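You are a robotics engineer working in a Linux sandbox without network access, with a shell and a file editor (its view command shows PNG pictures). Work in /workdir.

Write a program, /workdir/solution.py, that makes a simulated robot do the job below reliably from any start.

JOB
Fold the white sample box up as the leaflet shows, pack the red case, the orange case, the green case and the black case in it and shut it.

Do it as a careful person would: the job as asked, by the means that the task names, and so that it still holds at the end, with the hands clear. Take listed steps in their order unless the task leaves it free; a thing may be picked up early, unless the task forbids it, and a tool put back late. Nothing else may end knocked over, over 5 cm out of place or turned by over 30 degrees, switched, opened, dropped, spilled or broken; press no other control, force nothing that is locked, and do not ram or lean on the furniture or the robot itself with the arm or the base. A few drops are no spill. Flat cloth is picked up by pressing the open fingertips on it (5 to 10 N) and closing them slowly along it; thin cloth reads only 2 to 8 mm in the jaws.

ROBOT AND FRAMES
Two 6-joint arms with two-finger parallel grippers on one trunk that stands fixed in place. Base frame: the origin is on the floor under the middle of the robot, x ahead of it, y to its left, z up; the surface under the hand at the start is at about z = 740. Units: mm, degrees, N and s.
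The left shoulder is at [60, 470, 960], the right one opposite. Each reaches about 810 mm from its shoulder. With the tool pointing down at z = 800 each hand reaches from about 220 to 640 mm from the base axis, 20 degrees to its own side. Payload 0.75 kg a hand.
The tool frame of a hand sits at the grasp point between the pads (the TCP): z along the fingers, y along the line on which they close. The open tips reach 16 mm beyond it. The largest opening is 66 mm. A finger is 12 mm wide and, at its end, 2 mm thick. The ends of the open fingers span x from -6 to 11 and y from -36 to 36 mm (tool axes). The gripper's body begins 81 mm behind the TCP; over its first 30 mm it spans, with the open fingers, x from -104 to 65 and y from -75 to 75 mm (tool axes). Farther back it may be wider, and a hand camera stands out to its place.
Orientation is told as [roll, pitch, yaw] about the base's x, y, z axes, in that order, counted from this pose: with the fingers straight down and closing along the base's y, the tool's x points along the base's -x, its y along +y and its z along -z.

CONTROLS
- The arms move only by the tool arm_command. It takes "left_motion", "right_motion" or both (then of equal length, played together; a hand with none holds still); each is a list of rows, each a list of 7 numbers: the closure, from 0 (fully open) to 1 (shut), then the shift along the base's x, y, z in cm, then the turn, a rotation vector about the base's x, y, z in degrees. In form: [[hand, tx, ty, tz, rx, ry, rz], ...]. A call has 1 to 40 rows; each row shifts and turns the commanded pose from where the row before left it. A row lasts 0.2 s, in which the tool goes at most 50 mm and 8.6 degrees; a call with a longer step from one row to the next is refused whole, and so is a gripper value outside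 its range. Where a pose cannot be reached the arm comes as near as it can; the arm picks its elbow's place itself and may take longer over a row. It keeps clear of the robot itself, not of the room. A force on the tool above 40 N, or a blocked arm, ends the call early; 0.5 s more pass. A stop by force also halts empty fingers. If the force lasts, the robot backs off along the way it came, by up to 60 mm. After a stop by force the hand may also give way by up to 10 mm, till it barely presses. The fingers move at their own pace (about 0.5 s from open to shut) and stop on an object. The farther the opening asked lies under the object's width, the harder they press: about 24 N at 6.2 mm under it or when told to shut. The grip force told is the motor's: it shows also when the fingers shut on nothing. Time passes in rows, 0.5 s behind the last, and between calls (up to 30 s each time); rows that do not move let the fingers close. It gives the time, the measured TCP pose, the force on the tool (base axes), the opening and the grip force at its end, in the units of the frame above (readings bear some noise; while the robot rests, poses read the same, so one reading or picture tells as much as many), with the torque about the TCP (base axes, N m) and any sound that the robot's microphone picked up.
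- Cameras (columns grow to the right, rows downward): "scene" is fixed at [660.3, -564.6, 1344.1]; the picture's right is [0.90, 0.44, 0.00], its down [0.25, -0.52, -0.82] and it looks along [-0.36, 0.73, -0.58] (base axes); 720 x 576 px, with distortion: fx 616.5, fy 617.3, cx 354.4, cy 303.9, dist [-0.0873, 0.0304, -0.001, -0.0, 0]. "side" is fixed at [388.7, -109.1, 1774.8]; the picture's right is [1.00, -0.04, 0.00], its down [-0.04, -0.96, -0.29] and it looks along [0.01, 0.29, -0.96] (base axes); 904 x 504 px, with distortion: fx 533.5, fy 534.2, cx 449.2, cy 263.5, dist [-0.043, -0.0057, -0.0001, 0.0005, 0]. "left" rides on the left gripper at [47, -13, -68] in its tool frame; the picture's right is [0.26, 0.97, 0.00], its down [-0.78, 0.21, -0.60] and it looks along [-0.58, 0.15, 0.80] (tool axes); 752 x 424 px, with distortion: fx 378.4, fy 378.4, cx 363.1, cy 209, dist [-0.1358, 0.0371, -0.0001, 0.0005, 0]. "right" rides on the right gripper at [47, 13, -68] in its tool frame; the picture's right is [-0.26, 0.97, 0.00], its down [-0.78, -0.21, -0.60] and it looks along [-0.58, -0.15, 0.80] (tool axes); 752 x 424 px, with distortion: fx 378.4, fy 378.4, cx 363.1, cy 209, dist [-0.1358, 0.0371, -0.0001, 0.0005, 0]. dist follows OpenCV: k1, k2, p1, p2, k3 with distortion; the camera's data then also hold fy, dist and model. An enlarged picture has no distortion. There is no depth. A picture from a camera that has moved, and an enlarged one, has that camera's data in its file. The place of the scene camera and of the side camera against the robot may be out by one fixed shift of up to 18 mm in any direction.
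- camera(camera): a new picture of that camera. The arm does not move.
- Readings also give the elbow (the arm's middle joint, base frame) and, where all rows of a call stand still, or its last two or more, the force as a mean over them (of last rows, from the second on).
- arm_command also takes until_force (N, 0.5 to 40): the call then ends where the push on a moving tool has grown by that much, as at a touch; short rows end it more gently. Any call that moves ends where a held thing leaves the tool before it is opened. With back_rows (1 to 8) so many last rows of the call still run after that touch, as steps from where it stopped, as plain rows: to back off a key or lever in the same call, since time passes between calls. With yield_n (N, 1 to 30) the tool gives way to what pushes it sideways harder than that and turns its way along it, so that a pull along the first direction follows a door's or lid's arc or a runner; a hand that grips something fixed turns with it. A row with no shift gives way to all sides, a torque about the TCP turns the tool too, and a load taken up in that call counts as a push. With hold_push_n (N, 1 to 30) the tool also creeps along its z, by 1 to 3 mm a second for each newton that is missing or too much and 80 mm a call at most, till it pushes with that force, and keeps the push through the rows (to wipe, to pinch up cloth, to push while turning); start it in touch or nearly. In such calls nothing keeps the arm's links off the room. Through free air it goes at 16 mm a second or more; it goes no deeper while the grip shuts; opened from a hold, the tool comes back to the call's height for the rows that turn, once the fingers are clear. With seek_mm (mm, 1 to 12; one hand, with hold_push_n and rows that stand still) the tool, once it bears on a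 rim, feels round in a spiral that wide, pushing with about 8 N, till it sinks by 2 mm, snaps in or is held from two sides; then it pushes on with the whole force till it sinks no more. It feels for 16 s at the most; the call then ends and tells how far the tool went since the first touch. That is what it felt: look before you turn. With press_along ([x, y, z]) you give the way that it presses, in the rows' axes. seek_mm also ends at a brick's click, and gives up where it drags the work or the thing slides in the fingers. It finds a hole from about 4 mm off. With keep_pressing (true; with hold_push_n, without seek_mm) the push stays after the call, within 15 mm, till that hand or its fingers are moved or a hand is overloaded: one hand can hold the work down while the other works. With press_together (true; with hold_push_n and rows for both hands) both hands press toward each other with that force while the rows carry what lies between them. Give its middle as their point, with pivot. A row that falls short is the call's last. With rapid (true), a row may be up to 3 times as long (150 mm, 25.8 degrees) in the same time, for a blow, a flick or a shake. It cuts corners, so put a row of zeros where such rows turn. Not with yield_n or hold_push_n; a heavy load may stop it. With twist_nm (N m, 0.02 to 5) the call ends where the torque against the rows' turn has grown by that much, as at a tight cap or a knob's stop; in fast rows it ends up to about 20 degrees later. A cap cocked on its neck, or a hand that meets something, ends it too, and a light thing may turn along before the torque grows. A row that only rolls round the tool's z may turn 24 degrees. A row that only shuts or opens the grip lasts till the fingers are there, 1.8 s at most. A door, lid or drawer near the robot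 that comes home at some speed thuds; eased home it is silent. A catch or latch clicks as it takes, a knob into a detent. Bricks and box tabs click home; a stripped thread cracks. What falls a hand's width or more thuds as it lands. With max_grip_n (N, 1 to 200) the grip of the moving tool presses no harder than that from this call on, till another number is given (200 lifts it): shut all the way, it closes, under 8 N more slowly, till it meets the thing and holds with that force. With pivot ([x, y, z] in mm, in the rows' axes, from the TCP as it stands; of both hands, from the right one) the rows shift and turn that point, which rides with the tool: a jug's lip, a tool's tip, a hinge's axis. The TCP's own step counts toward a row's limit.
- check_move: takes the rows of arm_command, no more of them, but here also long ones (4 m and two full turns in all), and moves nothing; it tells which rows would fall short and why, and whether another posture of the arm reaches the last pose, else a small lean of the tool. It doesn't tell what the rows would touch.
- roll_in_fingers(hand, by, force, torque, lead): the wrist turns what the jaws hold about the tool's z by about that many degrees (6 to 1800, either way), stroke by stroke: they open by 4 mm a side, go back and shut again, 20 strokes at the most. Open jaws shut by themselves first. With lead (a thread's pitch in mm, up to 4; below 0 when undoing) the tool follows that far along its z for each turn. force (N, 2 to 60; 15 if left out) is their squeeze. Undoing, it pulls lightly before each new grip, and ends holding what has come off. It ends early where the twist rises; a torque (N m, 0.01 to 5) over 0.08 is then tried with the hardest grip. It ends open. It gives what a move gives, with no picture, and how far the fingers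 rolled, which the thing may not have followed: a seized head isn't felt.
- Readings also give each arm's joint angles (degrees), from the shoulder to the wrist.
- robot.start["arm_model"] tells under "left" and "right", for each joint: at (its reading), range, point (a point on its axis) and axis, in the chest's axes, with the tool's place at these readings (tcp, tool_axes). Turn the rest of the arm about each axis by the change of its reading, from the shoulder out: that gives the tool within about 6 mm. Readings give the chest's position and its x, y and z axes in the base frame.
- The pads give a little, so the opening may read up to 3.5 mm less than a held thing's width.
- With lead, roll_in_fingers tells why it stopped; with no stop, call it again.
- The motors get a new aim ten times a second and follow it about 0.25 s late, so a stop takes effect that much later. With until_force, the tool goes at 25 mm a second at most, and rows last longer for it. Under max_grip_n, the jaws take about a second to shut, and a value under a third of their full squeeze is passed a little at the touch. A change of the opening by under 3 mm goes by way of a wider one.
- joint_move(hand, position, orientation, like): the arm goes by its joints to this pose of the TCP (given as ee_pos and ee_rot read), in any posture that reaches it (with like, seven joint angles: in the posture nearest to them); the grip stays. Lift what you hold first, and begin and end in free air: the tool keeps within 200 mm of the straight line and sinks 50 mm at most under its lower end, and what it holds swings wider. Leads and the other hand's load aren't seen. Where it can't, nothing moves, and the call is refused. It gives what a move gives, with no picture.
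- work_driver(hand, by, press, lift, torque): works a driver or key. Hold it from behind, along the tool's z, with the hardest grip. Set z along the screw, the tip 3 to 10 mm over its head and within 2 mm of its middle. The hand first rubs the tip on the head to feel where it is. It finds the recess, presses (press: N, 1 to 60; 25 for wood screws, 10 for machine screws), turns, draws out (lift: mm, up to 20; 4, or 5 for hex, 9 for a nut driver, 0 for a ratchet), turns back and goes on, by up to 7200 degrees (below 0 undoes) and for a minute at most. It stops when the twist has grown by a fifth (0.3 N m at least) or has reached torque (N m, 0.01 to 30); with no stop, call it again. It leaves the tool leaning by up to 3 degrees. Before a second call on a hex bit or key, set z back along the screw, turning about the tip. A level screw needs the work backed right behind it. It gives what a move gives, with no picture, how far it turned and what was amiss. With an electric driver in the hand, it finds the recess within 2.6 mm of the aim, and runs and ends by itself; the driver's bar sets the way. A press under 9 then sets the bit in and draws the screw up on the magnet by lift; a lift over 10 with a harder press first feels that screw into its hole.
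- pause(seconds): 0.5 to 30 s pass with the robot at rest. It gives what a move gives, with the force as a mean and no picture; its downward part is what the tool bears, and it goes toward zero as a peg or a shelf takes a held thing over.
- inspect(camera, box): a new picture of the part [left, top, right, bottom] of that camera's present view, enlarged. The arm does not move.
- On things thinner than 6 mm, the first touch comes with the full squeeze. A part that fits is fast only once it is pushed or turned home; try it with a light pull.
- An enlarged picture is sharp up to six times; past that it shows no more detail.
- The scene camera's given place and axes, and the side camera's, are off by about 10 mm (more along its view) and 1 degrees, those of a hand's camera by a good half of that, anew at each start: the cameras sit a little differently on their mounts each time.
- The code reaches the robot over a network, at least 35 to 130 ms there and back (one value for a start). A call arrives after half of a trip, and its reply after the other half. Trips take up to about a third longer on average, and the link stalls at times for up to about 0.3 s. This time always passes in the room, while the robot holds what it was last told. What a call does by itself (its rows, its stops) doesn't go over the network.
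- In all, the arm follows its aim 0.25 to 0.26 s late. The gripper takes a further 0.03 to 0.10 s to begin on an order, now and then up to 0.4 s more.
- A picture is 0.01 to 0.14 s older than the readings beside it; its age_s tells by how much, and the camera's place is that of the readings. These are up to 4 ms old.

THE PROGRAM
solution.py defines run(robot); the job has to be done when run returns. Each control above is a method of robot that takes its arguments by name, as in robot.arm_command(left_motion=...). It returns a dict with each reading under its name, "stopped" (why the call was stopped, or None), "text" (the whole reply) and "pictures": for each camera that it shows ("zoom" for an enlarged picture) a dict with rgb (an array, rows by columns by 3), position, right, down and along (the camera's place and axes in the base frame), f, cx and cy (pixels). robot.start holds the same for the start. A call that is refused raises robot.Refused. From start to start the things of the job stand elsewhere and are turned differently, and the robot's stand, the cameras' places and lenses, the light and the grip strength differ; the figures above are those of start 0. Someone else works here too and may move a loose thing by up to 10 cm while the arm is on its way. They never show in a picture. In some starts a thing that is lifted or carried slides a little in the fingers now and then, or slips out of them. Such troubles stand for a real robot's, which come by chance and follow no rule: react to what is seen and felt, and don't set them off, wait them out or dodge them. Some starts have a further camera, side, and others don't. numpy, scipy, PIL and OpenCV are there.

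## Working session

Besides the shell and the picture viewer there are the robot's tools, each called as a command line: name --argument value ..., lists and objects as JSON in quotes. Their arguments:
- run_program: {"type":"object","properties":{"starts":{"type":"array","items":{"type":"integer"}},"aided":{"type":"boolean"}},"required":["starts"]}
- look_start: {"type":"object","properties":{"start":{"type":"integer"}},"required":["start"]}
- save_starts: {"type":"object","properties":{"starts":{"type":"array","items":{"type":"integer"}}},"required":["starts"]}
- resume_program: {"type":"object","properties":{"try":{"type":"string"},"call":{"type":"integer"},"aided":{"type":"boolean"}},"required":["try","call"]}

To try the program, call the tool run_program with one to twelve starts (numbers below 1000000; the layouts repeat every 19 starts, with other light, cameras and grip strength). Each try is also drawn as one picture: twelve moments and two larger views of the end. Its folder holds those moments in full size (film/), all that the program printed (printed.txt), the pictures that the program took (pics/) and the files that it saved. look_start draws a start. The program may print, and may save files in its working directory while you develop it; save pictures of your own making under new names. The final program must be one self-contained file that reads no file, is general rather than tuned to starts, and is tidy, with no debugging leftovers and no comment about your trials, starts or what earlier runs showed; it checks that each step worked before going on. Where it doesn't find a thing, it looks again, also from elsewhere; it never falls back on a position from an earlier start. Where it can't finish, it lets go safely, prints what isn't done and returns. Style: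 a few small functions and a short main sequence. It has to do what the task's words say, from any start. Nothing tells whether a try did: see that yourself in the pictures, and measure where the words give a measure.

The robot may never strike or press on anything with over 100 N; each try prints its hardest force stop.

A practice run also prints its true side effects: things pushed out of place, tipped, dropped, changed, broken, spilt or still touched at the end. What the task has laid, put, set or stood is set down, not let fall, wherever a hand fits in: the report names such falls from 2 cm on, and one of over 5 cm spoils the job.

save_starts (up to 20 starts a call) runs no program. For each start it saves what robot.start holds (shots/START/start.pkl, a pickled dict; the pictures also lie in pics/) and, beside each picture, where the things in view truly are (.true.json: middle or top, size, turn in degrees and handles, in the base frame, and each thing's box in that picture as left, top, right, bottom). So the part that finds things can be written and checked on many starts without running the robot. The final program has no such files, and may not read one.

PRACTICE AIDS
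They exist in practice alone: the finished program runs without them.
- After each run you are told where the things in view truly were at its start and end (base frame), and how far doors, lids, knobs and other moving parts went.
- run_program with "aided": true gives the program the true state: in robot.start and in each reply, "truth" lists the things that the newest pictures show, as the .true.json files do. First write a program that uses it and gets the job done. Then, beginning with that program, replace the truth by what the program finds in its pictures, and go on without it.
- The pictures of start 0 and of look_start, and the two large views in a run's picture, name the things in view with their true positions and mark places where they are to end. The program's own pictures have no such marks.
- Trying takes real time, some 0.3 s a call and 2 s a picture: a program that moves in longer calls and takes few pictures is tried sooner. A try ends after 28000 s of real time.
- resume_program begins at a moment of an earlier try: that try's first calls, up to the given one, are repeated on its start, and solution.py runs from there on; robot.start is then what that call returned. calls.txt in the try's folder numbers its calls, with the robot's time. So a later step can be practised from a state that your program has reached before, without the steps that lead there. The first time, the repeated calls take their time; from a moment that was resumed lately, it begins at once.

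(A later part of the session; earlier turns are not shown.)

```bash
cd /workdir && ls && wc -l src/* && cat build.sh && cat src/a_geo.py src/b_arm.py
```

```text
an.py
build.sh
c2.sh
cal13.pkl
cl.sh
dm.sh
exp.py
geo.py
last.sh
lib.py
mock.py
mont.py
pics
rect.py
runs
shots
solution.py
src
src_bak1
start0
t1.py
t2.py
t3.py
top.py
v
   76 src/a_geo.py
  235 src/b_arm.py
  115 src/c_box.py
  372 src/d_see.py
   53 src/dev.py
   26 src/dev0.py
  173 src/e_fold.py
   26 src/kin0.py
  111 src/model0.py
 1187 total
cat src/[a-k]_*.py src/dev.py ${1:-exp.py} > solution.py; python3 -c "import ast;ast.parse(open('solution.py').read())"
import re

import cv2
import numpy as np

X, Y, Z = np.eye(3)
DOWN = np.diag([-1., 1., -1.])


# ---------------------------------------------------------------- geometry
def turn(vector):
    """Rotation matrix of a rotation vector in degrees."""
    return cv2.Rodrigues(np.radians(np.asarray(vector, float)))[0]


def turn_of(rotation):
    """Rotation vector in degrees of a rotation matrix."""
    return np.degrees(cv2.Rodrigues(np.ascontiguousarray(rotation))[0].ravel())


def frame(rotation=np.eye(3), origin=(0, 0, 0)):
    out = np.eye(4)
    out[:3, :3], out[:3, 3] = rotation, origin
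    return out


def apply(pose, points):
    return np.asarray(points, float) @ pose[:3, :3].T + pose[:3, 3]


def about(point, vector):
    """Rigid turn by a rotation vector about a point."""
    rotation = turn(vector)
    return frame(rotation, point - rotation @ point)


def shifted(pose, shift):
    return frame(pose[:3, :3], pose[:3, 3] + shift)


def gap(a, b):
    """Shift and turn that lead from pose a to pose b."""
    return np.r_[b[:3, 3] - a[:3, 3], turn_of(b[:3, :3] @ a[:3, :3].T)]


def advance(pose, step):
    return frame(turn(step[3:]) @ pose[:3, :3], pose[:3, 3] + step[:3])


def unit(v):
    return v / (np.linalg.norm(v, axis=-1, keepdims=True) + 1e-12)


def wrap(angle):
    return (angle + 180) % 360 - 180


def sin(angle):
    return np.sin(np.radians(angle))


def cos(angle):
    return np.cos(np.radians(angle))


def heading(v):
    return np.degrees(np.arctan2(v[1], v[0]))


def hand_pose(point, along, across):
    """Hand at a point, its fingers pointing along one direction and closing along another."""
    z = unit(np.asarray(along, float))
    y = unit(across - z * (z @ across))
    return frame(np.array([np.cross(y, z), y, z]).T, point)


# ---------------------------------------------------------------- arms
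UPPER, FORE, HAND, KINK = 305.94, 300., 200., 11.31
OPEN = 66.
TABLE = 740.
CLEAR = TABLE + 95                          # fingertips this high pass over every fold of the open box
TIP = frame(origin=(2.7, 0, 16.5))          # middle of the fingertips' edges in the tool frame
LOW = np.array([-170, -95, 22, -168, 8, -168])
HIGH = np.array([170, 66, 170, 168, 121, 168])
SOFTNESS = np.array([.5, .17, .19, 1.5, .7, 1.5])      # degrees per N m
ARM_SIGMA = np.r_[.7, 1, 1, 2.5, 2.5, 2.5, .1, .2, 3, 3, 3, 7, 7, 12, .6, .6, .6]


def links(shoulder, q):
    """Joint points, joint axes and tool pose of an arm at joint angles q."""
    waist = turn(Z * q[0])
    fore = waist @ turn(Y * (q[1] + q[2]))
    rolled = fore @ turn(Z * q[3])
    tool = rolled @ turn(Y * q[4]) @ turn(Z * q[5])
    elbow = shoulder + UPPER * waist @ [sin(q[1] + KINK), 0, cos(q[1] + KINK)]
    wrist = elbow + FORE * fore[:, 2]
    points = np.array([shoulder, shoulder, elbow, wrist, wrist, wrist])
    axes = np.array([Z, waist[:, 1], waist[:, 1], fore[:, 2], rolled[:, 1], tool[:, 2]])
    return points, axes, frame(tool, wrist + HAND * tool[:, 2])


def solve_joints(shoulder, tool):
    """Joint angles for a tool pose; beyond its reach the arm comes out straight."""
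    w = tool[:3, 3] - HAND * tool[:3, 2] - shoulder
    d = np.clip(np.linalg.norm(w), 50, UPPER + FORE - .01)
    slope = heading([w[2], np.hypot(w[0], w[1])])
    upper = slope - np.degrees(np.arccos((UPPER ** 2 + d * d - FORE ** 2) / (2 * UPPER * d)))
    fore = slope + np.degrees(np.arccos((FORE ** 2 + d * d - UPPER ** 2) / (2 * FORE * d)))
    m = (turn(Z * heading(w)) @ turn(Y * fore)).T @ tool[:3, :3]
    return np.array([heading(w), upper - KINK, fore - upper + KINK, heading(m[:, 2]),
                     np.degrees(np.arccos(np.clip(m[2, 2], -1, 1))), heading([-m[2, 0], m[2, 1]])])


def weight_torques(q):
    """Rough torque of the arm's own weight about each joint."""
    points, axes, tool = links(np.zeros(3), q)
    masses = np.array([points[2], points[3], apply(tool, [-15, 0, -110])])
    carried = np.array([[0, 0, 0], [.9, .5, .8], [0, .5, .8], [0, 0, .8], [0, 0, .8], [0, 0, .8]])
    lever = carried @ masses - carried.sum(1)[:, None] * points
    return np.einsum('ij,ij->i', axes, np.cross(lever, -Z)) / 100


def giving(shoulder, q, force):
    """How far each joint gives way when the fingertips push with this force."""
    points, axes, tool = links(shoulder, q)
    return SOFTNESS * (np.cross(axes, apply(tool, TIP[:3, 3]) - points) @ force) / 1000


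class Failed(Exception):
    """A step of the job did not work."""


class Arm:
    """One arm: its calibrated fingertip pose, and moves that allow for sag and friction."""

    def __init__(self, robot, side, errors):
        self.robot, self.side, self.errors = robot, side, errors
        self.sign = 1 if side == 'left' else -1
        self.shoulder = np.array([60., 470. * self.sign, 960.])
        self.servo = np.array([[0, 0, .25, 0], [0, .2, .4, .1], [0, .15, .3, .08],
                               [0, .9, .35, 0], [0, .25, .35, 0], [0, .8, .35, 0]])
        self.servo_cov = np.array([np.diag([.3, g, .15, h]) ** 2 for g, h in
                                   [(0, 0), (.07, .03), (.1, .04), (.4, .1), (.3, .1), (.8, .1)]])
        self.read(robot.start)
        self.mount = np.linalg.inv(self.reading) @ camera_pose(robot.start['pictures'][side])
        self.way, self.grip = np.zeros(6), OPEN
        self.resync()

    def read(self, reply):
        roll, pitch, yaw = reply[self.side + '_ee_rot']
        rotation = turn(Z * yaw) @ turn(Y * pitch) @ turn(X * roll) @ DOWN
        self.reading = frame(rotation, reply[self.side + '_ee_pos'])
        self.q = solve_joints(self.shoulder, self.reading)
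        self.width = reply[self.side + '_gripper_width']
        self.squeeze = reply[self.side + '_gripper_force']
        self.force = np.array(reply[self.side + '_contact_force'])

    def resync(self):
        """Take the arm's aim to be the one that would hold it where it is."""
        self.way, self.goal, self.push = np.zeros(6), self.q, np.zeros(3)
        self.aim = links(self.shoulder, self.q - self.lag(self.q, self.way))[2]

    def true_tool(self, q, errors=None):
        e = self.errors if errors is None else errors
        bent = q + e[:6] + np.r_[0, e[6:8], 0, 0, 0] * weight_torques(q)
        return shifted(links(self.shoulder, bent)[2], e[8:11])

    def true_mount(self, errors=None):
        e = self.errors if errors is None else errors
        return self.mount @ frame(turn(e[14:17]), e[11:14])

    @property
    def tip(self):
        return self.true_tool(self.q) @ TIP

    def joints_for(self, tip):
        e = self.errors
        q = solve_joints(self.shoulder, shifted(tip @ np.linalg.inv(TIP), -e[8:11])) - e[:6]
        return q - np.r_[0, e[6:8], 0, 0, 0] * weight_torques(q)

    def slack(self, tip):
        """How far in degrees the joints stay from their limits at this fingertip pose."""
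        q = self.joints_for(tip)
        return min((q - LOW).min(), (HIGH - q).min())

    def viewing(self, pose, point, distance):
        """The pose, shifted so that the hand's camera sees a point from this far, just beyond the fingertips."""
        camera = pose @ np.linalg.inv(TIP) @ self.true_mount()
        pose = shifted(pose, point - camera[:3, 3] - distance * unit(camera[:3, 2] - .25 * camera[:3, 1]))
        return shifted(pose, Z * max(CLEAR - pose[2, 3], 0))

    def lag_terms(self, q, way):
        load = weight_torques(q)
        return np.c_[np.ones(6), load, -way, -way * abs(load)]

    def lag(self, q, way):
        """How far each joint stays off its aim after moving the given way."""
        return (self.lag_terms(q, way) * self.servo).sum(1)

    def learn(self, moved):
        seen = wrap(self.q - solve_joints(self.shoulder, self.aim)) - self.lag(self.q, self.way)
        for j, h in enumerate(self.lag_terms(self.q, self.way)):
            if moved[j] and abs(seen[j]) < 2.5:
                cov = self.servo_cov[j] + np.diag([.08, 0, .03, 0]) ** 2
                gain = cov @ h / (h @ cov @ h + .15 ** 2)
                self.servo[j] += gain * seen[j]
                self.servo_cov[j] = cov - np.outer(gain, h @ cov)

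    def rows_for(self, path, grips, pushes):
        """Command rows that carry the joints along a path, and the point of the path that each row aims at."""
        rows, aims, last = [], [], self.goal.copy()
        for k, (q, grip, push) in enumerate(zip(path, grips, pushes)):
            moving = abs(q - last) > .12
            self.way = np.where(moving, np.sign(q - last), self.way)
            last, give = np.where(moving, q, last), giving(self.shoulder, q, push)
            self.way[1:3] = np.where(abs(give) > .15, np.sign(give), self.way)[1:3]
            rows += self.rows_to(q - self.lag(q, self.way) + give, grip)
            aims += [k] * (len(rows) - len(aims))
        self.goal, self.push = path[-1], pushes[-1]
        return rows, aims

    def rows_to(self, joints, grip):
        aim = links(self.shoulder, joints)[2]
        step, self.aim = gap(self.aim, aim), aim
        self.grip = grip
        count = int(max(np.linalg.norm(step[:3]) / 49, np.linalg.norm(step[3:]) / 8.4)) + 1
        row = np.r_[np.clip(1 - grip / OPEN, 0, 1), step[:3] / 10 / count, step[3:] / count]
        return [row.tolist()] * count

    def send(self, rows, **options):
        """Play the rows; gives the row at which something left the fingers, if it did."""
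        for first in range(0, len(rows), 40):
            self.reply = self.robot.arm_command(**{self.side + '_motion': rows[first:first + 40]}, **options)
            self.read(self.reply)
            stop = self.reply['stopped']
            if stop:
                self.resync()
                if 'left the tool' not in stop:
                    raise Failed(f'the {self.side} arm was {stop}')
                row = re.search(r'row (\d+)', stop)
                return first + int(row[1]) - 1 if row else min(first + 40, len(rows)) - 1

    def follow(self, tips, grip=None, speed=100., push=(0, 0, 0), free=True, **options):
        """Lead the fingertips through poses along straight lines, at about this many mm a second."""
        widths = np.broadcast_to(self.grip if grip is None else grip, len(tips))
        path, grips, pushes, force = [], [], [], self.push
        pose, width = self.true_tool(self.goal) @ TIP, self.grip if np.ndim(grip) else widths[0]
        for tip, end_width, end_force in zip(tips, widths, np.broadcast_to(push, (len(tips), 3))):
            step = gap(pose, tip)
            count = int(np.ceil(max(np.linalg.norm(step[:3]), 4 * np.linalg.norm(step[3:]), .1,
                                    np.linalg.norm(end_force - force), abs(end_width - width)) / (speed * .2)))
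            for share in np.arange(1, count + 1) / count:
                path.append(self.joints_for(advance(pose, step * share)))
                grips.append(width + (end_width - width) * share)
                pushes.append(force + (end_force - force) * share)
            pose, width, force = tip, end_width, end_force
        self.run(path, grips, pushes, free and not np.any(pushes), **options)

    def run(self, path, grips, pushes, free, **options):
        if (np.array(path) < LOW - 4).any() or (np.array(path) > HIGH + 4).any():
            raise Failed(f'the {self.side} arm cannot reach that far')
        before = self.q
        rows, aims = self.rows_for(path, grips, pushes)
        row = self.send(rows, **options)
        if row is not None:
            rest = max(aims[row], 1) if len(path) > 1 else 0
            self.run(path[rest:], grips[rest:], pushes[rest:], False, **options)
        elif free:
            recent = path[-1] - ([before] + path)[max(len(path) - 4, 0)]
            self.learn((recent * self.way > .4) & ((self.q - before) * self.way > .3))

    def swing(self, tip, grip=None):
        """Go to a pose through free air: up over the box, across with all joints turning evenly, and down."""
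        def above(pose):
            return self.joints_for(shifted(pose, Z * max(CLEAR - pose[2, 3], 0) * far))

        here = self.true_tool(self.goal) @ TIP
        far = np.linalg.norm(gap(here, tip) * [1, 1, 0, 1, 1, 1]) > 22
        stops, path, grips = [self.goal, above(here), above(tip), self.joints_for(tip)], [], []
        for leg, (start, end) in enumerate(zip(stops, stops[1:])):
            travel = gap(links(self.shoulder, start)[2], links(self.shoulder, end)[2])
            count = np.ceil(max(np.linalg.norm(travel[:3]) / 36, abs(end - start).max() / 10,
                                np.linalg.norm(travel[3:]) / 7.2, .1 * (leg == 1)) - .01)
            for share in np.arange(1, count + 1) / count:
                q = start + (end - start) * share
                pose = self.true_tool(q) @ TIP
                path.append(above(pose) if leg == 1 and pose[2, 3] < CLEAR - 3 else q)
                grips.append(self.grip if grip is None or leg == 0 else grip)
        self.run(path, grips, np.zeros((len(path), 3)), True)

    def settle(self, tip, within=1.2, tries=4):
        """Correct what friction left over until the fingertips are at the pose."""
        goal = self.joints_for(tip)
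        for _ in range(tries):
            left = gap(self.tip, tip)
            if np.linalg.norm(left[:3]) < within and np.linalg.norm(left[3:]) < 1.5:
                break
            short, aim = goal - self.q, solve_joints(self.shoulder, self.aim)
            moving = abs(short) > [.06, .07, .07, .2, .15, .4]
            way = np.where(moving, np.sign(short), self.way)
            reverse = self.lag(goal, self.way) - self.lag(goal, way)
            self.way, before = way, self.q
            self.send(self.rows_to(aim + short * moving + .8 * reverse, self.grip))
            self.learn((self.q - before) * way > .3)
        self.goal = goal if abs(goal - self.q).max() < .5 else self.q

    def go(self, tip, grip=None, speed=120., within=1.2):
        self.follow([tip], grip, speed)
        self.settle(tip, within)
```

```bash
cd /workdir && cat src/c_box.py src/d_see.py
```

```text
# ---------------------------------------------------------------- the box: panels of the flat blank, in mm
# The box frame sits in the middle of the bottom: x across, y toward the lid, z up.
HALF = 1.5                                  # half the card's thickness


def mirror(points):
    return [(-x, y) for x, y in points][::-1]


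def both(points):
    return points + mirror(points)


SIDE = [(86.5, -66), (129.3, -66), (129.3, 66), (86.5, 66)]
FRONT_EAR = [(90, -65.7), (90, -120.9), (117.3, -120.9), (127.1, -101.5), (127.1, -65.7)]
BACK_EAR = [(127.1, 65.7), (127.1, 97), (117.3, 116.6), (90, 116.6), (90, 65.7)]
WING = [(81.8, 119.3), (88.5, 120.6), (95.5, 125.3), (102, 132), (110, 144.5), (116.4, 157.2), (116.4, 220.3),
        (81.8, 233.8)]
PANELS = {  # name: parent, point on the crease, axis of the crease, outline
    'bottom': (None, (0, 0), (0, 0), both([(86.5, -69), (86.5, 69)])),
    'side+': ('bottom', (86.5, 0), (0, -1), SIDE),
    'side-': ('bottom', (-86.5, 0), (0, 1), mirror(SIDE)),
    'front ear+': ('side+', (108, -65.7), (-1, 0), FRONT_EAR),
    'front ear-': ('side-', (-108, -65.7), (-1, 0), mirror(FRONT_EAR)),
    'back ear+': ('side+', (108, 65.7), (1, 0), BACK_EAR),
    'back ear-': ('side-', (-108, 65.7), (1, 0), mirror(BACK_EAR)),
    'front': ('bottom', (0, -69), (-1, 0), both([(87.7, -112.5), (87.7, -69)])),
    'rim': ('front', (0, -112.1), (-1, 0), both([(83, -118.8), (83.3, -112.1)])),
    'inner': ('rim', (0, -118.8), (-1, 0), both([(80.4, -159.2), (83, -118.8)])),
    'back': ('bottom', (0, 69), (1, 0), both([(86, 69), (86, 112.3)])),
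    'lid': ('back', (0, 112.1), (1, 0), both([(82, 112.1), (82, 240)])),
    'wing+': ('lid', (81.8, 186), (0, -1), WING),
    'wing-': ('lid', (-81.8, 186), (0, 1), mirror(WING)),
    'flap': ('lid', (0, 239.8), (1, 0), both([(77, 239.8), (64.7, 275.3)])),
}
NAMES = list(PANELS)
CUT_EDGES = {
    'side+': SIDE, 'front ear+': FRONT_EAR, 'back ear+': BACK_EAR, 'wing+': WING,
    'front': [(87.7, -112.5), (87.7, -74)],
    'inner': [(0, -159.2), (30, -159.2), (32, -162.3), (63, -162.3), (65, -159.2), (80.4, -159.2), (83, -119)],
    'back': [(86, 69), (86, 112.3)],
    'flap': [(77, 240.5), (64.7, 275.3), (0, 275.3)],
    'bottom': [(29, -64.7), (29, -59.4), (66, -59.4), (66, -64.7), (29, -64.7)],
}


def points_along(line, spacing):
    """Evenly spaced points on a polyline, each with the line's direction."""
    out = []
    for a, b in zip(np.array(line[:-1], float), np.array(line[1:], float)):
        count = int(round((np.linalg.norm(b - a) - 1.5) / spacing))
        out += [np.r_[a + (b - a) * (k + .5) / count, unit(b - a)] for k in range(count)]
    return out


def ancestry(name):
    return [] if name == 'bottom' else ancestry(PANELS[name][0]) + [name]


EDGES = np.array([np.r_[NAMES.index(panel), point] for name, line in CUT_EDGES.items()
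                  for panel, cut in ((name, line), (name.replace('+', '-'), mirror(line)))
                  for point in points_along(cut, 3.)])
CARRIED_BY = np.array([[crease in ancestry(name) for crease in NAMES[1:]] for name in NAMES])


def crease(name):
    """Point on a panel's crease and the crease's axis, in the flat blank."""
    return np.r_[PANELS[name][1], 0.], np.r_[PANELS[name][2], 0.]


def panel_frames(pose, angles):
    frames = [pose]
    for name, angle in zip(NAMES[1:], angles):
        point, axis = crease(name)
        frames.append(frames[NAMES.index(PANELS[name][0])] @ about(point, axis * angle))
    return np.array(frames)


def hidden(frames, eye, points, owners):
    """Which points some other panel hides from the eye."""
    out = np.zeros(len(points), bool)
    for k, name in enumerate(NAMES):
        back = np.linalg.inv(frames[k])
        e, p, outline = apply(back, eye), apply(back, points), np.array(PANELS[name][3])
        face = np.sign(e[2]) * HALF
        share = (e[2] - face) / (e[2] - p[:, 2] + 1e-9)
        offset = (e[:2] + share[:, None] * (p[:, :2] - e[:2]))[:, None] - outline
        side = unit(np.roll(outline, -1, 0) - outline)
        inside = (offset[..., 1] * side[:, 0] - offset[..., 0] * side[:, 1]).min(1) > -1
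        out |= inside & (share > 0) & ((p[:, 2] - face) * np.sign(e[2]) < -.7) & (owners != k)
    return out


def box_edges(frames, camera):
    """Visible points on the cut edges: panel, place, direction along the edge, direction off the card."""
    k, eye = EDGES[:, 0].astype(int), camera[:3, 3]
    face = HALF * np.sign(np.einsum('ij,ij->i', eye - frames[:, :3, 3], frames[:, :3, 2]))[k]
    points = np.einsum('nij,nj->ni', frames[k, :3, :3], np.c_[EDGES[:, 1:3], face]) + frames[k, :3, 3]
    along = np.einsum('nij,nj->ni', frames[k, :3, :2], EDGES[:, 3:5])
    outward = np.cross(along, frames[k, :3, 2])
    seen = ~hidden(frames, eye, points, k) & ((points - eye) @ camera[:3, 2] > 20)
    return k[seen], points[seen], along[seen], outward[seen]


def finger_edges(width):
    """Points on the fingers' outlines in the tool frame: place, direction along, direction into the finger."""
    near, far = np.array([7.7, .6, 16.5]), np.array([-2.3, 0, 16.5])
    lines = [([far, near - .6 * Y], 1., -Z + .3 * Y), ([near, near + [7.6, 18.8, -40]], 2., -X - Y),
             ([far, far + [-14.8, 4, -40]], 2., X + Y)]
    out = np.array([np.r_[p, inward] for line, spacing, inward in lines for p in points_along(line, spacing)])
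    out[:, 1] += width / 2
    out = np.r_[out, out * np.tile([1, -1, 1], 3)]
    return out[:, :3], out[:, 3:6], out[:, 6:]


# ---------------------------------------------------------------- seeing
SURE = .55                                  # share of the box's edges that a picture must confirm


def camera_pose(picture):
    return frame(np.array([picture['right'], picture['down'], picture['along']]).T, picture['position'])


def project(picture, camera, points):
    p = (np.asarray(points) - camera[:3, 3]) @ camera[:3, :3]
    depth = np.maximum(p[..., 2], 1e-3)
    x, y = p[..., 0] / depth, p[..., 1] / depth
    k1, k2, p1, p2, k3 = picture.get('dist', np.zeros(5))
    r = np.minimum(x * x + y * y, 3)
    scale = 1 + r * (k1 + r * (k2 + r * k3))
    u = x * scale + 2 * p1 * x * y + p2 * (r + 2 * x * x)
    v = y * scale + 2 * p2 * x * y + p1 * (r + 2 * y * y)
    return np.stack([picture['f'] * u + picture['cx'], picture.get('fy', picture['f']) * v + picture['cy']], -1)


def sample(image, pixels):
    pixels = np.clip(pixels, -9, 9999).astype('f4')
    return cv2.remap(image, pixels[..., 0], pixels[..., 1], cv2.INTER_LINEAR, borderMode=cv2.BORDER_REPLICATE)


def disc(size):
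    return cv2.getStructuringElement(cv2.MORPH_ELLIPSE, (size, size))


class View:
    """A picture prepared for finding the card's edges."""

    def __init__(self, name, picture):
        self.name, self.picture = name, picture
        rgb = picture['rgb'].astype('f4')
        blue = cv2.GaussianBlur(rgb[..., 2], (0, 0), .8)
        top = np.percentile(blue, 97)
        self.white = blue / top
        self.bright = cv2.GaussianBlur(rgb.max(2), (0, 0), .8) / top
        dark = cv2.morphologyEx((self.bright < .36).astype('u1'), cv2.MORPH_OPEN, disc(13))
        self.robot = cv2.dilate(dark, disc(9))

    def normals(self, camera, points, along, outward):
        """Pixels of edge points, the edges' normals there, and pixels moved along them per mm in x, y, z."""
        pixels = project(self.picture, camera, points)
        slopes = np.stack([project(self.picture, camera, points + e * .1) - pixels for e in np.eye(3)], 2) * 10
        tangent = unit(np.einsum('nij,nj->ni', slopes, along))
        normal = np.c_[tangent[:, 1], -tangent[:, 0]]
        normal *= np.sign(np.einsum('ni,nij,nj->n', normal, slopes, outward))[:, None]
        return pixels, normal, np.einsum('ni,nij->nj', normal, slopes)

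    def inside(self, pixels):
        return ((pixels > 3) & (pixels < np.array(self.white.shape[::-1]) - 4)).all(-1)

    def clear(self, pixels):
        """Which pixels lie in the picture and off the robot."""
        rows = pixels if pixels.ndim == 3 else np.r_[pixels, [[0, 0]]][None]
        return self.inside(pixels) & (sample(self.robot, rows) == 0).ravel()[:pixels[..., 0].size].reshape(pixels.shape[:-1])

    def steps(self, pixels, normal, reach, fingers=False):
        """Distance along each normal to the likeliest step from light to dark, and its height (0 for none)."""
        span = np.arange(-np.ceil(reach.max()) - 2, np.ceil(reach.max()) + 2.1, .5)
        line = pixels[:, None] + normal[:, None] * span[:, None]
        value = sample(np.minimum(self.bright, .6) if fingers else self.white, line)
        drop, span, rows = value[:, :-4] - value[:, 4:], span[2:-2], np.arange(len(pixels))
        drop = drop * (self.inside(line) if fingers else self.clear(line))[:, 2:-2]
        nearness = np.where(abs(span) <= reach[:, None], 1 - .5 * (span / reach[:, None]) ** 2, 0)
        best = np.clip(np.argmax((np.minimum(drop, .22) + .05 * drop) * nearness, 1), 2, len(span) - 3)
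        for _ in range(3):
            uphill = np.sign(drop[rows, best + 1] - drop[rows, best - 1]).astype(int)
            best = np.clip(best + uphill * (drop[rows, best + uphill] > drop[rows, best]), 2, len(span) - 3)
        a, b, c = (drop[rows, best + k] for k in (-1, 0, 1))
        offset = span[best] + .25 * np.clip((a - c) / (a - 2 * b + c - 1e-9), -2, 2)
        return offset, b * ((b > .07) & (a > 0) & (c > 0) & (abs(offset) < reach + 1))


def level_grid(centre, reach, height, step):
    """Points on a level plane round a centre; rows run along x and columns along y."""
    span = np.arange(-reach, reach + step / 2, step)
    return np.stack(np.meshgrid(centre[0] + span, centre[1] + span, [height], indexing='ij'), -1)[:, :, 0]


def slot(name):
    """Where a crease's angle sits in the state."""
    return 5 + NAMES.index(name)


def carried(owners, creases):
    """Which of these panels turn with any of the creases."""
    return CARRIED_BY[owners][:, [NAMES.index(name) - 1 for name in creases]].any(1)


class World:
    """Joint estimate of the box's pose, its crease angles and the errors of arms and cameras."""
    POSE, ANGLES = slice(0, 6), slice(6, 20)
    ERRORS = {'left': slice(20, 37), 'right': slice(37, 54), 'scene': slice(54, 60), 'side': slice(60, 66)}

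    def __init__(self, robot):
        self.robot = robot
        self.state = np.zeros(66)
        fixed = [12, 12, 20, 1, 1, 1]
        self.cov = np.diag(np.r_[np.zeros(20), ARM_SIGMA, ARM_SIGMA, fixed, fixed] ** 2)
        self.arms = {side: Arm(robot, side, self.state[self.ERRORS[side]]) for side in ('left', 'right')}
        self.misses = {name: 0 for name in ('scene', 'side') if name in robot.start['pictures']}
        self.calibrated, self.table = [], None

    def box(self, state=None):
        s = self.state if state is None else state
        return frame(turn(Z * s[5]), s[:3])

    def frames(self, state=None):
        s = self.state if state is None else state
        return panel_frames(self.box(s), s[self.ANGLES])

    def corners(self):
        return np.concatenate([apply(pose, np.c_[outline, np.zeros(len(outline))])
                               for pose, (*_, outline) in zip(self.frames(), PANELS.values())])

    def angle(self, name):
        return self.state[slot(name)]

    def expect(self, name, angle, sigma):
        k = slot(name)
        self.state[k], self.cov[k], self.cov[:, k] = angle, 0, 0
        self.cov[k, k] = sigma ** 2

    def doubt(self, sigma, *names):
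        for name in names:
            self.expect(name, self.angle(name), sigma)

    def loosen(self, shift, spin):
        """Allow for the box having slid on the table."""
        self.cov[[0, 1, 5], [0, 1, 5]] += np.array([shift, shift, spin]) ** 2
        k = 6 + np.flatnonzero(CARRIED_BY[1:] @ (abs(self.state[self.ANGLES]) > 3))
        self.cov[k, k] += 1.2 ** 2

    def place(self, x, y, yaw):
        self.state[self.POSE] = x, y, TABLE + HALF, 0, 0, yaw

    def view(self, name, points=None, margin=0.):
        """A new picture; from a fixed camera, an enlarged one of the place round these points."""
        if name in self.arms:
            k = np.arange(66)[self.ERRORS[name]][:11]
            self.cov[k, k] += np.r_[.03, .03, .03, .08, .08, .08, 0, 0, .3, .3, .3] ** 2
        elif points is not None:
            whole = self.robot.start['pictures'][name]
            size = np.array(whole['rgb'].shape[1::-1])
            around = np.concatenate([points + margin * way for way in (X, -X, Y, -Y)])
            pixels = np.clip(project(whole, self.camera(name, whole), around), 0, size)
            half = size * np.clip(np.ptp(pixels, axis=0) / size / 2, .09, .5).max()
            middle = np.clip((pixels.min(0) + pixels.max(0)) / 2, half, size - half)
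            part = [int(round(v)) for v in np.r_[middle - half, middle + half]]
            return View(name, self.robot.inspect(camera=name, box=part)['pictures']['zoom'])
        return View(name, self.robot.camera(camera=name)['pictures'][name])

    def camera(self, name, picture, state=None):
        errors = (self.state if state is None else state)[self.ERRORS[name]]
        if name not in self.arms:
            return camera_pose(picture) @ frame(turn(errors[3:]), errors[:3])
        arm = self.arms[name]
        q = solve_joints(arm.shoulder, camera_pose(picture) @ np.linalg.inv(arm.mount))
        return arm.true_tool(q, errors) @ arm.true_mount(errors)

    def pixels(self, view, points):
        return project(view.picture, self.camera(view.name, view.picture), points)

    def pose_slopes(self, pose_of, part):
        """How a pose shifts and turns with each number of one part of the state."""
        pose, slopes = pose_of(self.state), np.zeros((6, 66))
        for k in range(66)[part]:
            slopes[:, k] = gap(pose, pose_of(self.state + .05 * (np.arange(66) == k))) / .05
        return slopes

    @staticmethod
    def rigid_rows(slope, points, centre):
        return np.c_[slope, np.radians(np.cross(points - centre, slope))]

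    def card_rows(self, view, state, camera, slopes):
        """Pixels and normals of the visible card edges, and how they move with the state."""
        frames = self.frames(state)
        owners, points, along, outward = box_edges(frames, camera)
        pixels, normal, slope = view.normals(camera, points, along, outward)
        rows = -self.rigid_rows(slope, points, camera[:3, 3]) @ slopes
        rows[:, self.POSE] = self.rigid_rows(slope, points, state[:3])
        for k, panel in enumerate(NAMES[1:]):
            point, axis = crease(panel)
            moment = np.radians(np.cross(points - apply(frames[k + 1], point), slope))
            rows[:, 6 + k] = moment @ frames[k + 1][:3, :3] @ axis * CARRIED_BY[owners, k]
        keep = view.clear(pixels)
        return pixels[keep], normal[keep], rows[keep], owners[keep]

    def finger_rows(self, view, state, mount, slopes):
        points, along, inward = finger_edges(self.arms[view.name].width)
        pixels, normal, slope = view.normals(mount, points, along, inward)
        rows, keep = -self.rigid_rows(slope, points, mount[:3, 3]) @ slopes, view.inside(pixels)
        return pixels[keep], normal[keep], rows[keep], np.zeros(keep.sum(), int)

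    def fit(self, view, state, widest, skip=(), fingers=False):
        """Pull the estimate onto the edges in a picture; gives state, covariance, and hit and panel per edge point."""
        def camera(s):
            return self.arms[view.name].true_mount(s[part]) if fingers else self.camera(view.name, view.picture, s)

        part = self.ERRORS[view.name]
        slopes = self.pose_slopes(camera, part)
        for limit in [r for r in (45, 45, 30, 30, 20, 20, 14, 10, 7, 5, 3, 3) if r <= widest]:
            edges = (self.finger_rows if fingers else self.card_rows)(view, state, camera(state), slopes)
            pixels, normal, rows, owners = (values[~carried(edges[3], skip)] for values in edges)
            if len(pixels) < 12:
                return self.state.copy(), self.cov, np.zeros(0, bool), np.zeros(0, int)
            reach = np.minimum(3 + 2.5 * np.sqrt(np.einsum('ij,ij->i', rows @ self.cov, rows)), limit)
            offset, height = view.steps(pixels, normal, reach, fingers)
            target, miss = offset + rows @ (state - self.state), offset * .5
            for _ in range(4):
                weight = (height > 0) / (1 + (miss / (reach / 4)) ** 2) / (1 + reach / 3) ** 2
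                cov = np.linalg.solve(np.eye(66) + self.cov @ ((rows.T * weight) @ rows), self.cov)
                change = cov @ (rows.T @ (weight * target))
                miss = target - rows @ change
            state = self.state + change
        return state, (cov + cov.T) / 2, (height > 0) & (abs(miss) < 1.3), owners

    def search(self, view, shift, spin, skip):
        """The few poses of the box, this near to the present one, whose edges best match the picture."""
        camera, step = self.camera(view.name, view.picture), 3 if shift < 60 else 5
        owners, points, _, outward = box_edges(self.frames(), camera)
        chosen, eye, count = np.flatnonzero(~carried(owners, skip))[::step - 1], camera[:3, 3], int(shift / step)
        grid = level_grid(self.state, shift + 350, TABLE + 3, step)
        pixels = self.pixels(view, grid)
        white = np.where(view.clear(pixels), sample(view.white, pixels), np.float32('nan'))
        windows, found = np.lib.stride_tricks.sliding_window_view(white, (2 * count + 1,) * 2), []
        for yaw in np.arange(-spin, spin + 1, 2.5):
            sides = []
            for probe in (-step - .5, step + .5):
                rays = apply(about(self.state[:3], Z * yaw), points[chosen] + outward[chosen] * probe) - eye
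                cells = (eye + rays * (TABLE + 3 - eye[2]) / rays[:, 2:] - grid[0, 0])[:, :2] / step - count
                sides.append(windows[tuple(np.clip(cells.round(), 0, len(windows) - 1).astype(int).T)])
            score = np.nansum(np.clip(sides[0] - sides[1], 0, .25) - .08, 0)
            found.append((score.max(), yaw, *(np.array(divmod(score.argmax(), len(score))) - count) * step))
        peaks = sorted(f for k, f in enumerate(found) if f == max(found[max(k - 2, 0):k + 3]))[-3:]
        return [self.state + np.r_[x, y, 0, 0, 0, yaw, np.zeros(60)]
                for score, yaw, x, y in peaks if score >= min(peaks[-1][0], .7 * peaks[-1][0])]

    def likeliest(self, view, state, guesses):
        """The two guesses at some crease angles whose edges show best in the picture."""
        camera, scores = self.camera(view.name, view.picture, state), []
        for guess in guesses:
            owners, *edges = box_edges(self.frames(self.guessed(state, guess)), camera)
            pixels, normal, _ = view.normals(camera, *edges)
            keep = carried(owners, guess) & view.clear(pixels)
            heights = view.steps(pixels[keep], normal[keep], np.full(keep.sum(), 2.5))[1] if keep.any() else 0
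            scores.append(np.sum(np.minimum(heights, .25) - .06))
        peaks = [k for k in np.argsort(scores) if scores[k] == max(scores[max(k - 2, 0):k + 3])]
        return [guesses[k] for k in peaks[-2:]]

    @staticmethod
    def guessed(state, guess):
        out = state.copy()
        out[[slot(name) for name in guess]] = list(guess.values())
        return out

    def look(self, view, guesses=({},), shift=0, spin=0, widest=14):
        """Update the estimate from a picture, seeking the box this far round its place and trying guesses at some
        crease angles. Tells whether its edges were found."""
        before, fits, loose = (self.state.copy(), self.cov.copy()), [], guesses[0]
        if shift:
            self.loosen(shift / 2, spin / 2)
        starts = self.search(view, shift, spin, loose) if shift else [before[0]]
        if loose:
            poses = [self.fit(view, start, widest, loose) for start in starts]
            starts = [max(poses, key=lambda fit: fit[2].sum() - .5 * len(fit[2]))[0]]
        for guess in self.likeliest(view, starts[0], guesses) if loose else guesses:
            for panel, angle in guess.items():
                self.expect(panel, angle, 5)
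            for start in starts:
                state, cov, hits, owners = self.fit(view, self.guessed(start, guess), widest)
                own = hits[carried(owners, loose)] if loose else hits
                share = min(hits.sum() / max(len(hits), 40 + shift), own.sum() / max(len(own), 24) + .15)
                fits.append((hits.sum() - .5 * len(hits) + 30 * (share > SURE), share, state, cov))
        _, share, state, cov = max(fits, key=lambda fit: fit[0])
        DEBUG(self, view, state, share)  #D
        self.state[:], self.cov = (state, cov) if share > SURE else before
        return share > SURE

    def aim(self, arm, point, distance=250., spin=0., lean=(0, 0)):
        """Point a hand's camera at a point, leaning the hand outward as far as its reach needs."""
        outward, poses = turn(Z * heading(point - arm.shoulder)), []
        for far in np.arange(0, 1.5, .25):
            pose = hand_pose(Z * 0, outward @ [lean[0] + far * .7, lean[1], -1], outward @ turn(Z * spin / (1 + far)) @ Y)
            poses.append(arm.viewing(pose, point, distance + 60 * far))
        arm.swing(max(poses, key=lambda pose: min(arm.slack(pose), 2)), OPEN)

    def calibrate(self, arm):
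        """Learn where a hand and its camera truly are by looking at the box from several sides."""
        views, good = [(270, 0, (0, 0)), (220, 50, (.1, .5)), (220, -50, (.1, -.5)), (200, 0, (-.2, 0)), (200, 90, (.6, 0))], 0
        for distance, spin, lean in views:
            self.aim(arm, apply(self.box(), (0, -10, 0)), distance, spin, lean)
            view = self.view(arm.side)
            if not good:
                state, cov, hits, _ = self.fit(view, self.state.copy(), 45, fingers=True)
                if hits.sum() > .45 * max(len(hits), 30):
                    self.state[:], self.cov = state, cov
            good += good and self.look(view, widest=45) or self.look(view, shift=57, spin=12, widest=45) or \
                self.look(view, shift=140, spin=30, widest=45)
        log('calibrated', good, arm.errors)  #D
        if good < 3:
            raise Failed(f'the {arm.side} camera did not find the box')
        self.calibrated.append(arm)

    def track(self, arm, guesses=({},), shift=27, spin=12):
        """Find the box anew after touching it: with a fixed camera if one sees it, and then with the hand's."""
        middle = np.r_[np.mean([PANELS[name][1] for name in guesses[0]] or [(0, 0)], 0) * .8, 15]
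        for patience, turned in ((2, 0), (9, 40), (9, -40)):
            for name in sorted(self.misses, key=self.misses.get):
                if self.misses[name] < patience:
                    if self.look(self.view(name, self.corners(), shift), guesses, shift, spin):
                        self.misses[name] = 0
                        self.look(self.view(arm.side), widest=20)
                        return
                    self.misses[name] += 1
            self.aim(arm, apply(self.box(), middle), 225 + shift, turned)
            if self.look(self.view(arm.side), guesses, shift, spin, 20):
                return
            shift, spin = 130, 45
        raise Failed('the box was lost from sight')


# ---------------------------------------------------------------- the table and the cases
CASE = np.array([23., 23., 17.])            # half width, half length and height
COLOURS = {'red': (.62, .19, .19), 'orange': (.58, .31, .11), 'green': (.17, .50, .33), 'black': (.33, .33, .34)}
WORKSPACE = np.array([450., 0., TABLE])


def cases_in(world, view, centre=WORKSPACE, reach=560, top=TABLE + CASE[2]):
    """The cases in a picture, found by their white labels: colour -> pose on the table."""
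    grid, found = level_grid(centre, reach, top, 1.), {}
    pixels = world.pixels(view, grid)
    rgb = sample(view.picture['rgb'], pixels).astype('f4') * view.inside(pixels)[..., None]
    pale = cv2.morphologyEx(rgb.min(2), cv2.MORPH_CLOSE, disc(3))
    for level in np.linspace(.4, .85, 10) * pale.max():
        for outline in cv2.findContours((pale > level).astype('u1'), cv2.RETR_LIST, cv2.CHAIN_APPROX_SIMPLE)[0]:
            (column, row), sides, angle = cv2.minAreaRect(outline)
            misfit = np.hypot(max(sides) - LABEL[0], min(sides) - LABEL[1])
            if misfit > 7 or cv2.contourArea(cv2.convexHull(outline)) < .82 * np.prod(sides):
                continue
            pose = frame(turn(Z * (90 * (sides[0] > sides[1]) - angle)), grid[0, 0] * [1, 1, 0] + [row, column, TABLE])
            ring, label = (apply(pose, [(x, y * s, 0) for x in np.linspace(-14, 14, 8) for s in (-1, 1)]) for y in (17, 8))
            ring, label = (sample(rgb, (points - grid[0, 0])[None, :, 1::-1])[0] for points in (ring, label))
            white = np.percentile(label, 70, axis=0) + 1
            paint = np.median(ring, 0) / white
            colour = min(COLOURS, key=lambda name: np.linalg.norm(unit(paint - paint.min() * .5) - unit(np.array(COLOURS[name]) - min(COLOURS[name]) * .5)))
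            colour = 'black' if paint.max() < .42 and np.ptp(paint) < .12 else colour
            misfit += 25 * (ring / white).std(0).mean() + 20 * max(paint.min() - .45, 0)
            if misfit < found.get(colour, (8,))[0] and paint.min() < .65 and (colour != 'black' or paint.max() < .55):
                found[colour] = misfit, pose
    return {colour: pose for colour, (_, pose) in found.items()}


LABEL = (34., 22.)


def open_table(world, view):
    """Which points of a grid over the workspace show the bare table, told by the colour round the box."""
    pixels = world.pixels(view, level_grid(WORKSPACE, 600, TABLE, 5.))
    rgb = sample(view.picture['rgb'], pixels).astype('f4') + 1
    tint = rgb / rgb.sum(2, keepdims=True) - 1 / 3
    near = world.pixels(view, apply(world.box(), [(x, y, 0) for x in (-155, 155) for y in range(-150, 260, 10)]))
    near = sample(view.picture['rgb'], near[None])[0][view.clear(near)].astype('f4') + 1
    if len(near) < 20:
        return np.zeros(rgb.shape[:2], bool)
    usual = np.median(near / near.sum(1, keepdims=True), 0) - 1 / 3
    strength = np.clip(tint @ usual / (usual @ usual + 1e-6), .55, 1.4)[..., None]
    return view.inside(pixels) & (np.linalg.norm(tint - strength * usual, axis=2) < .035) & \
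        (rgb.sum(2) > .4 * np.median(near.sum(1)))
```

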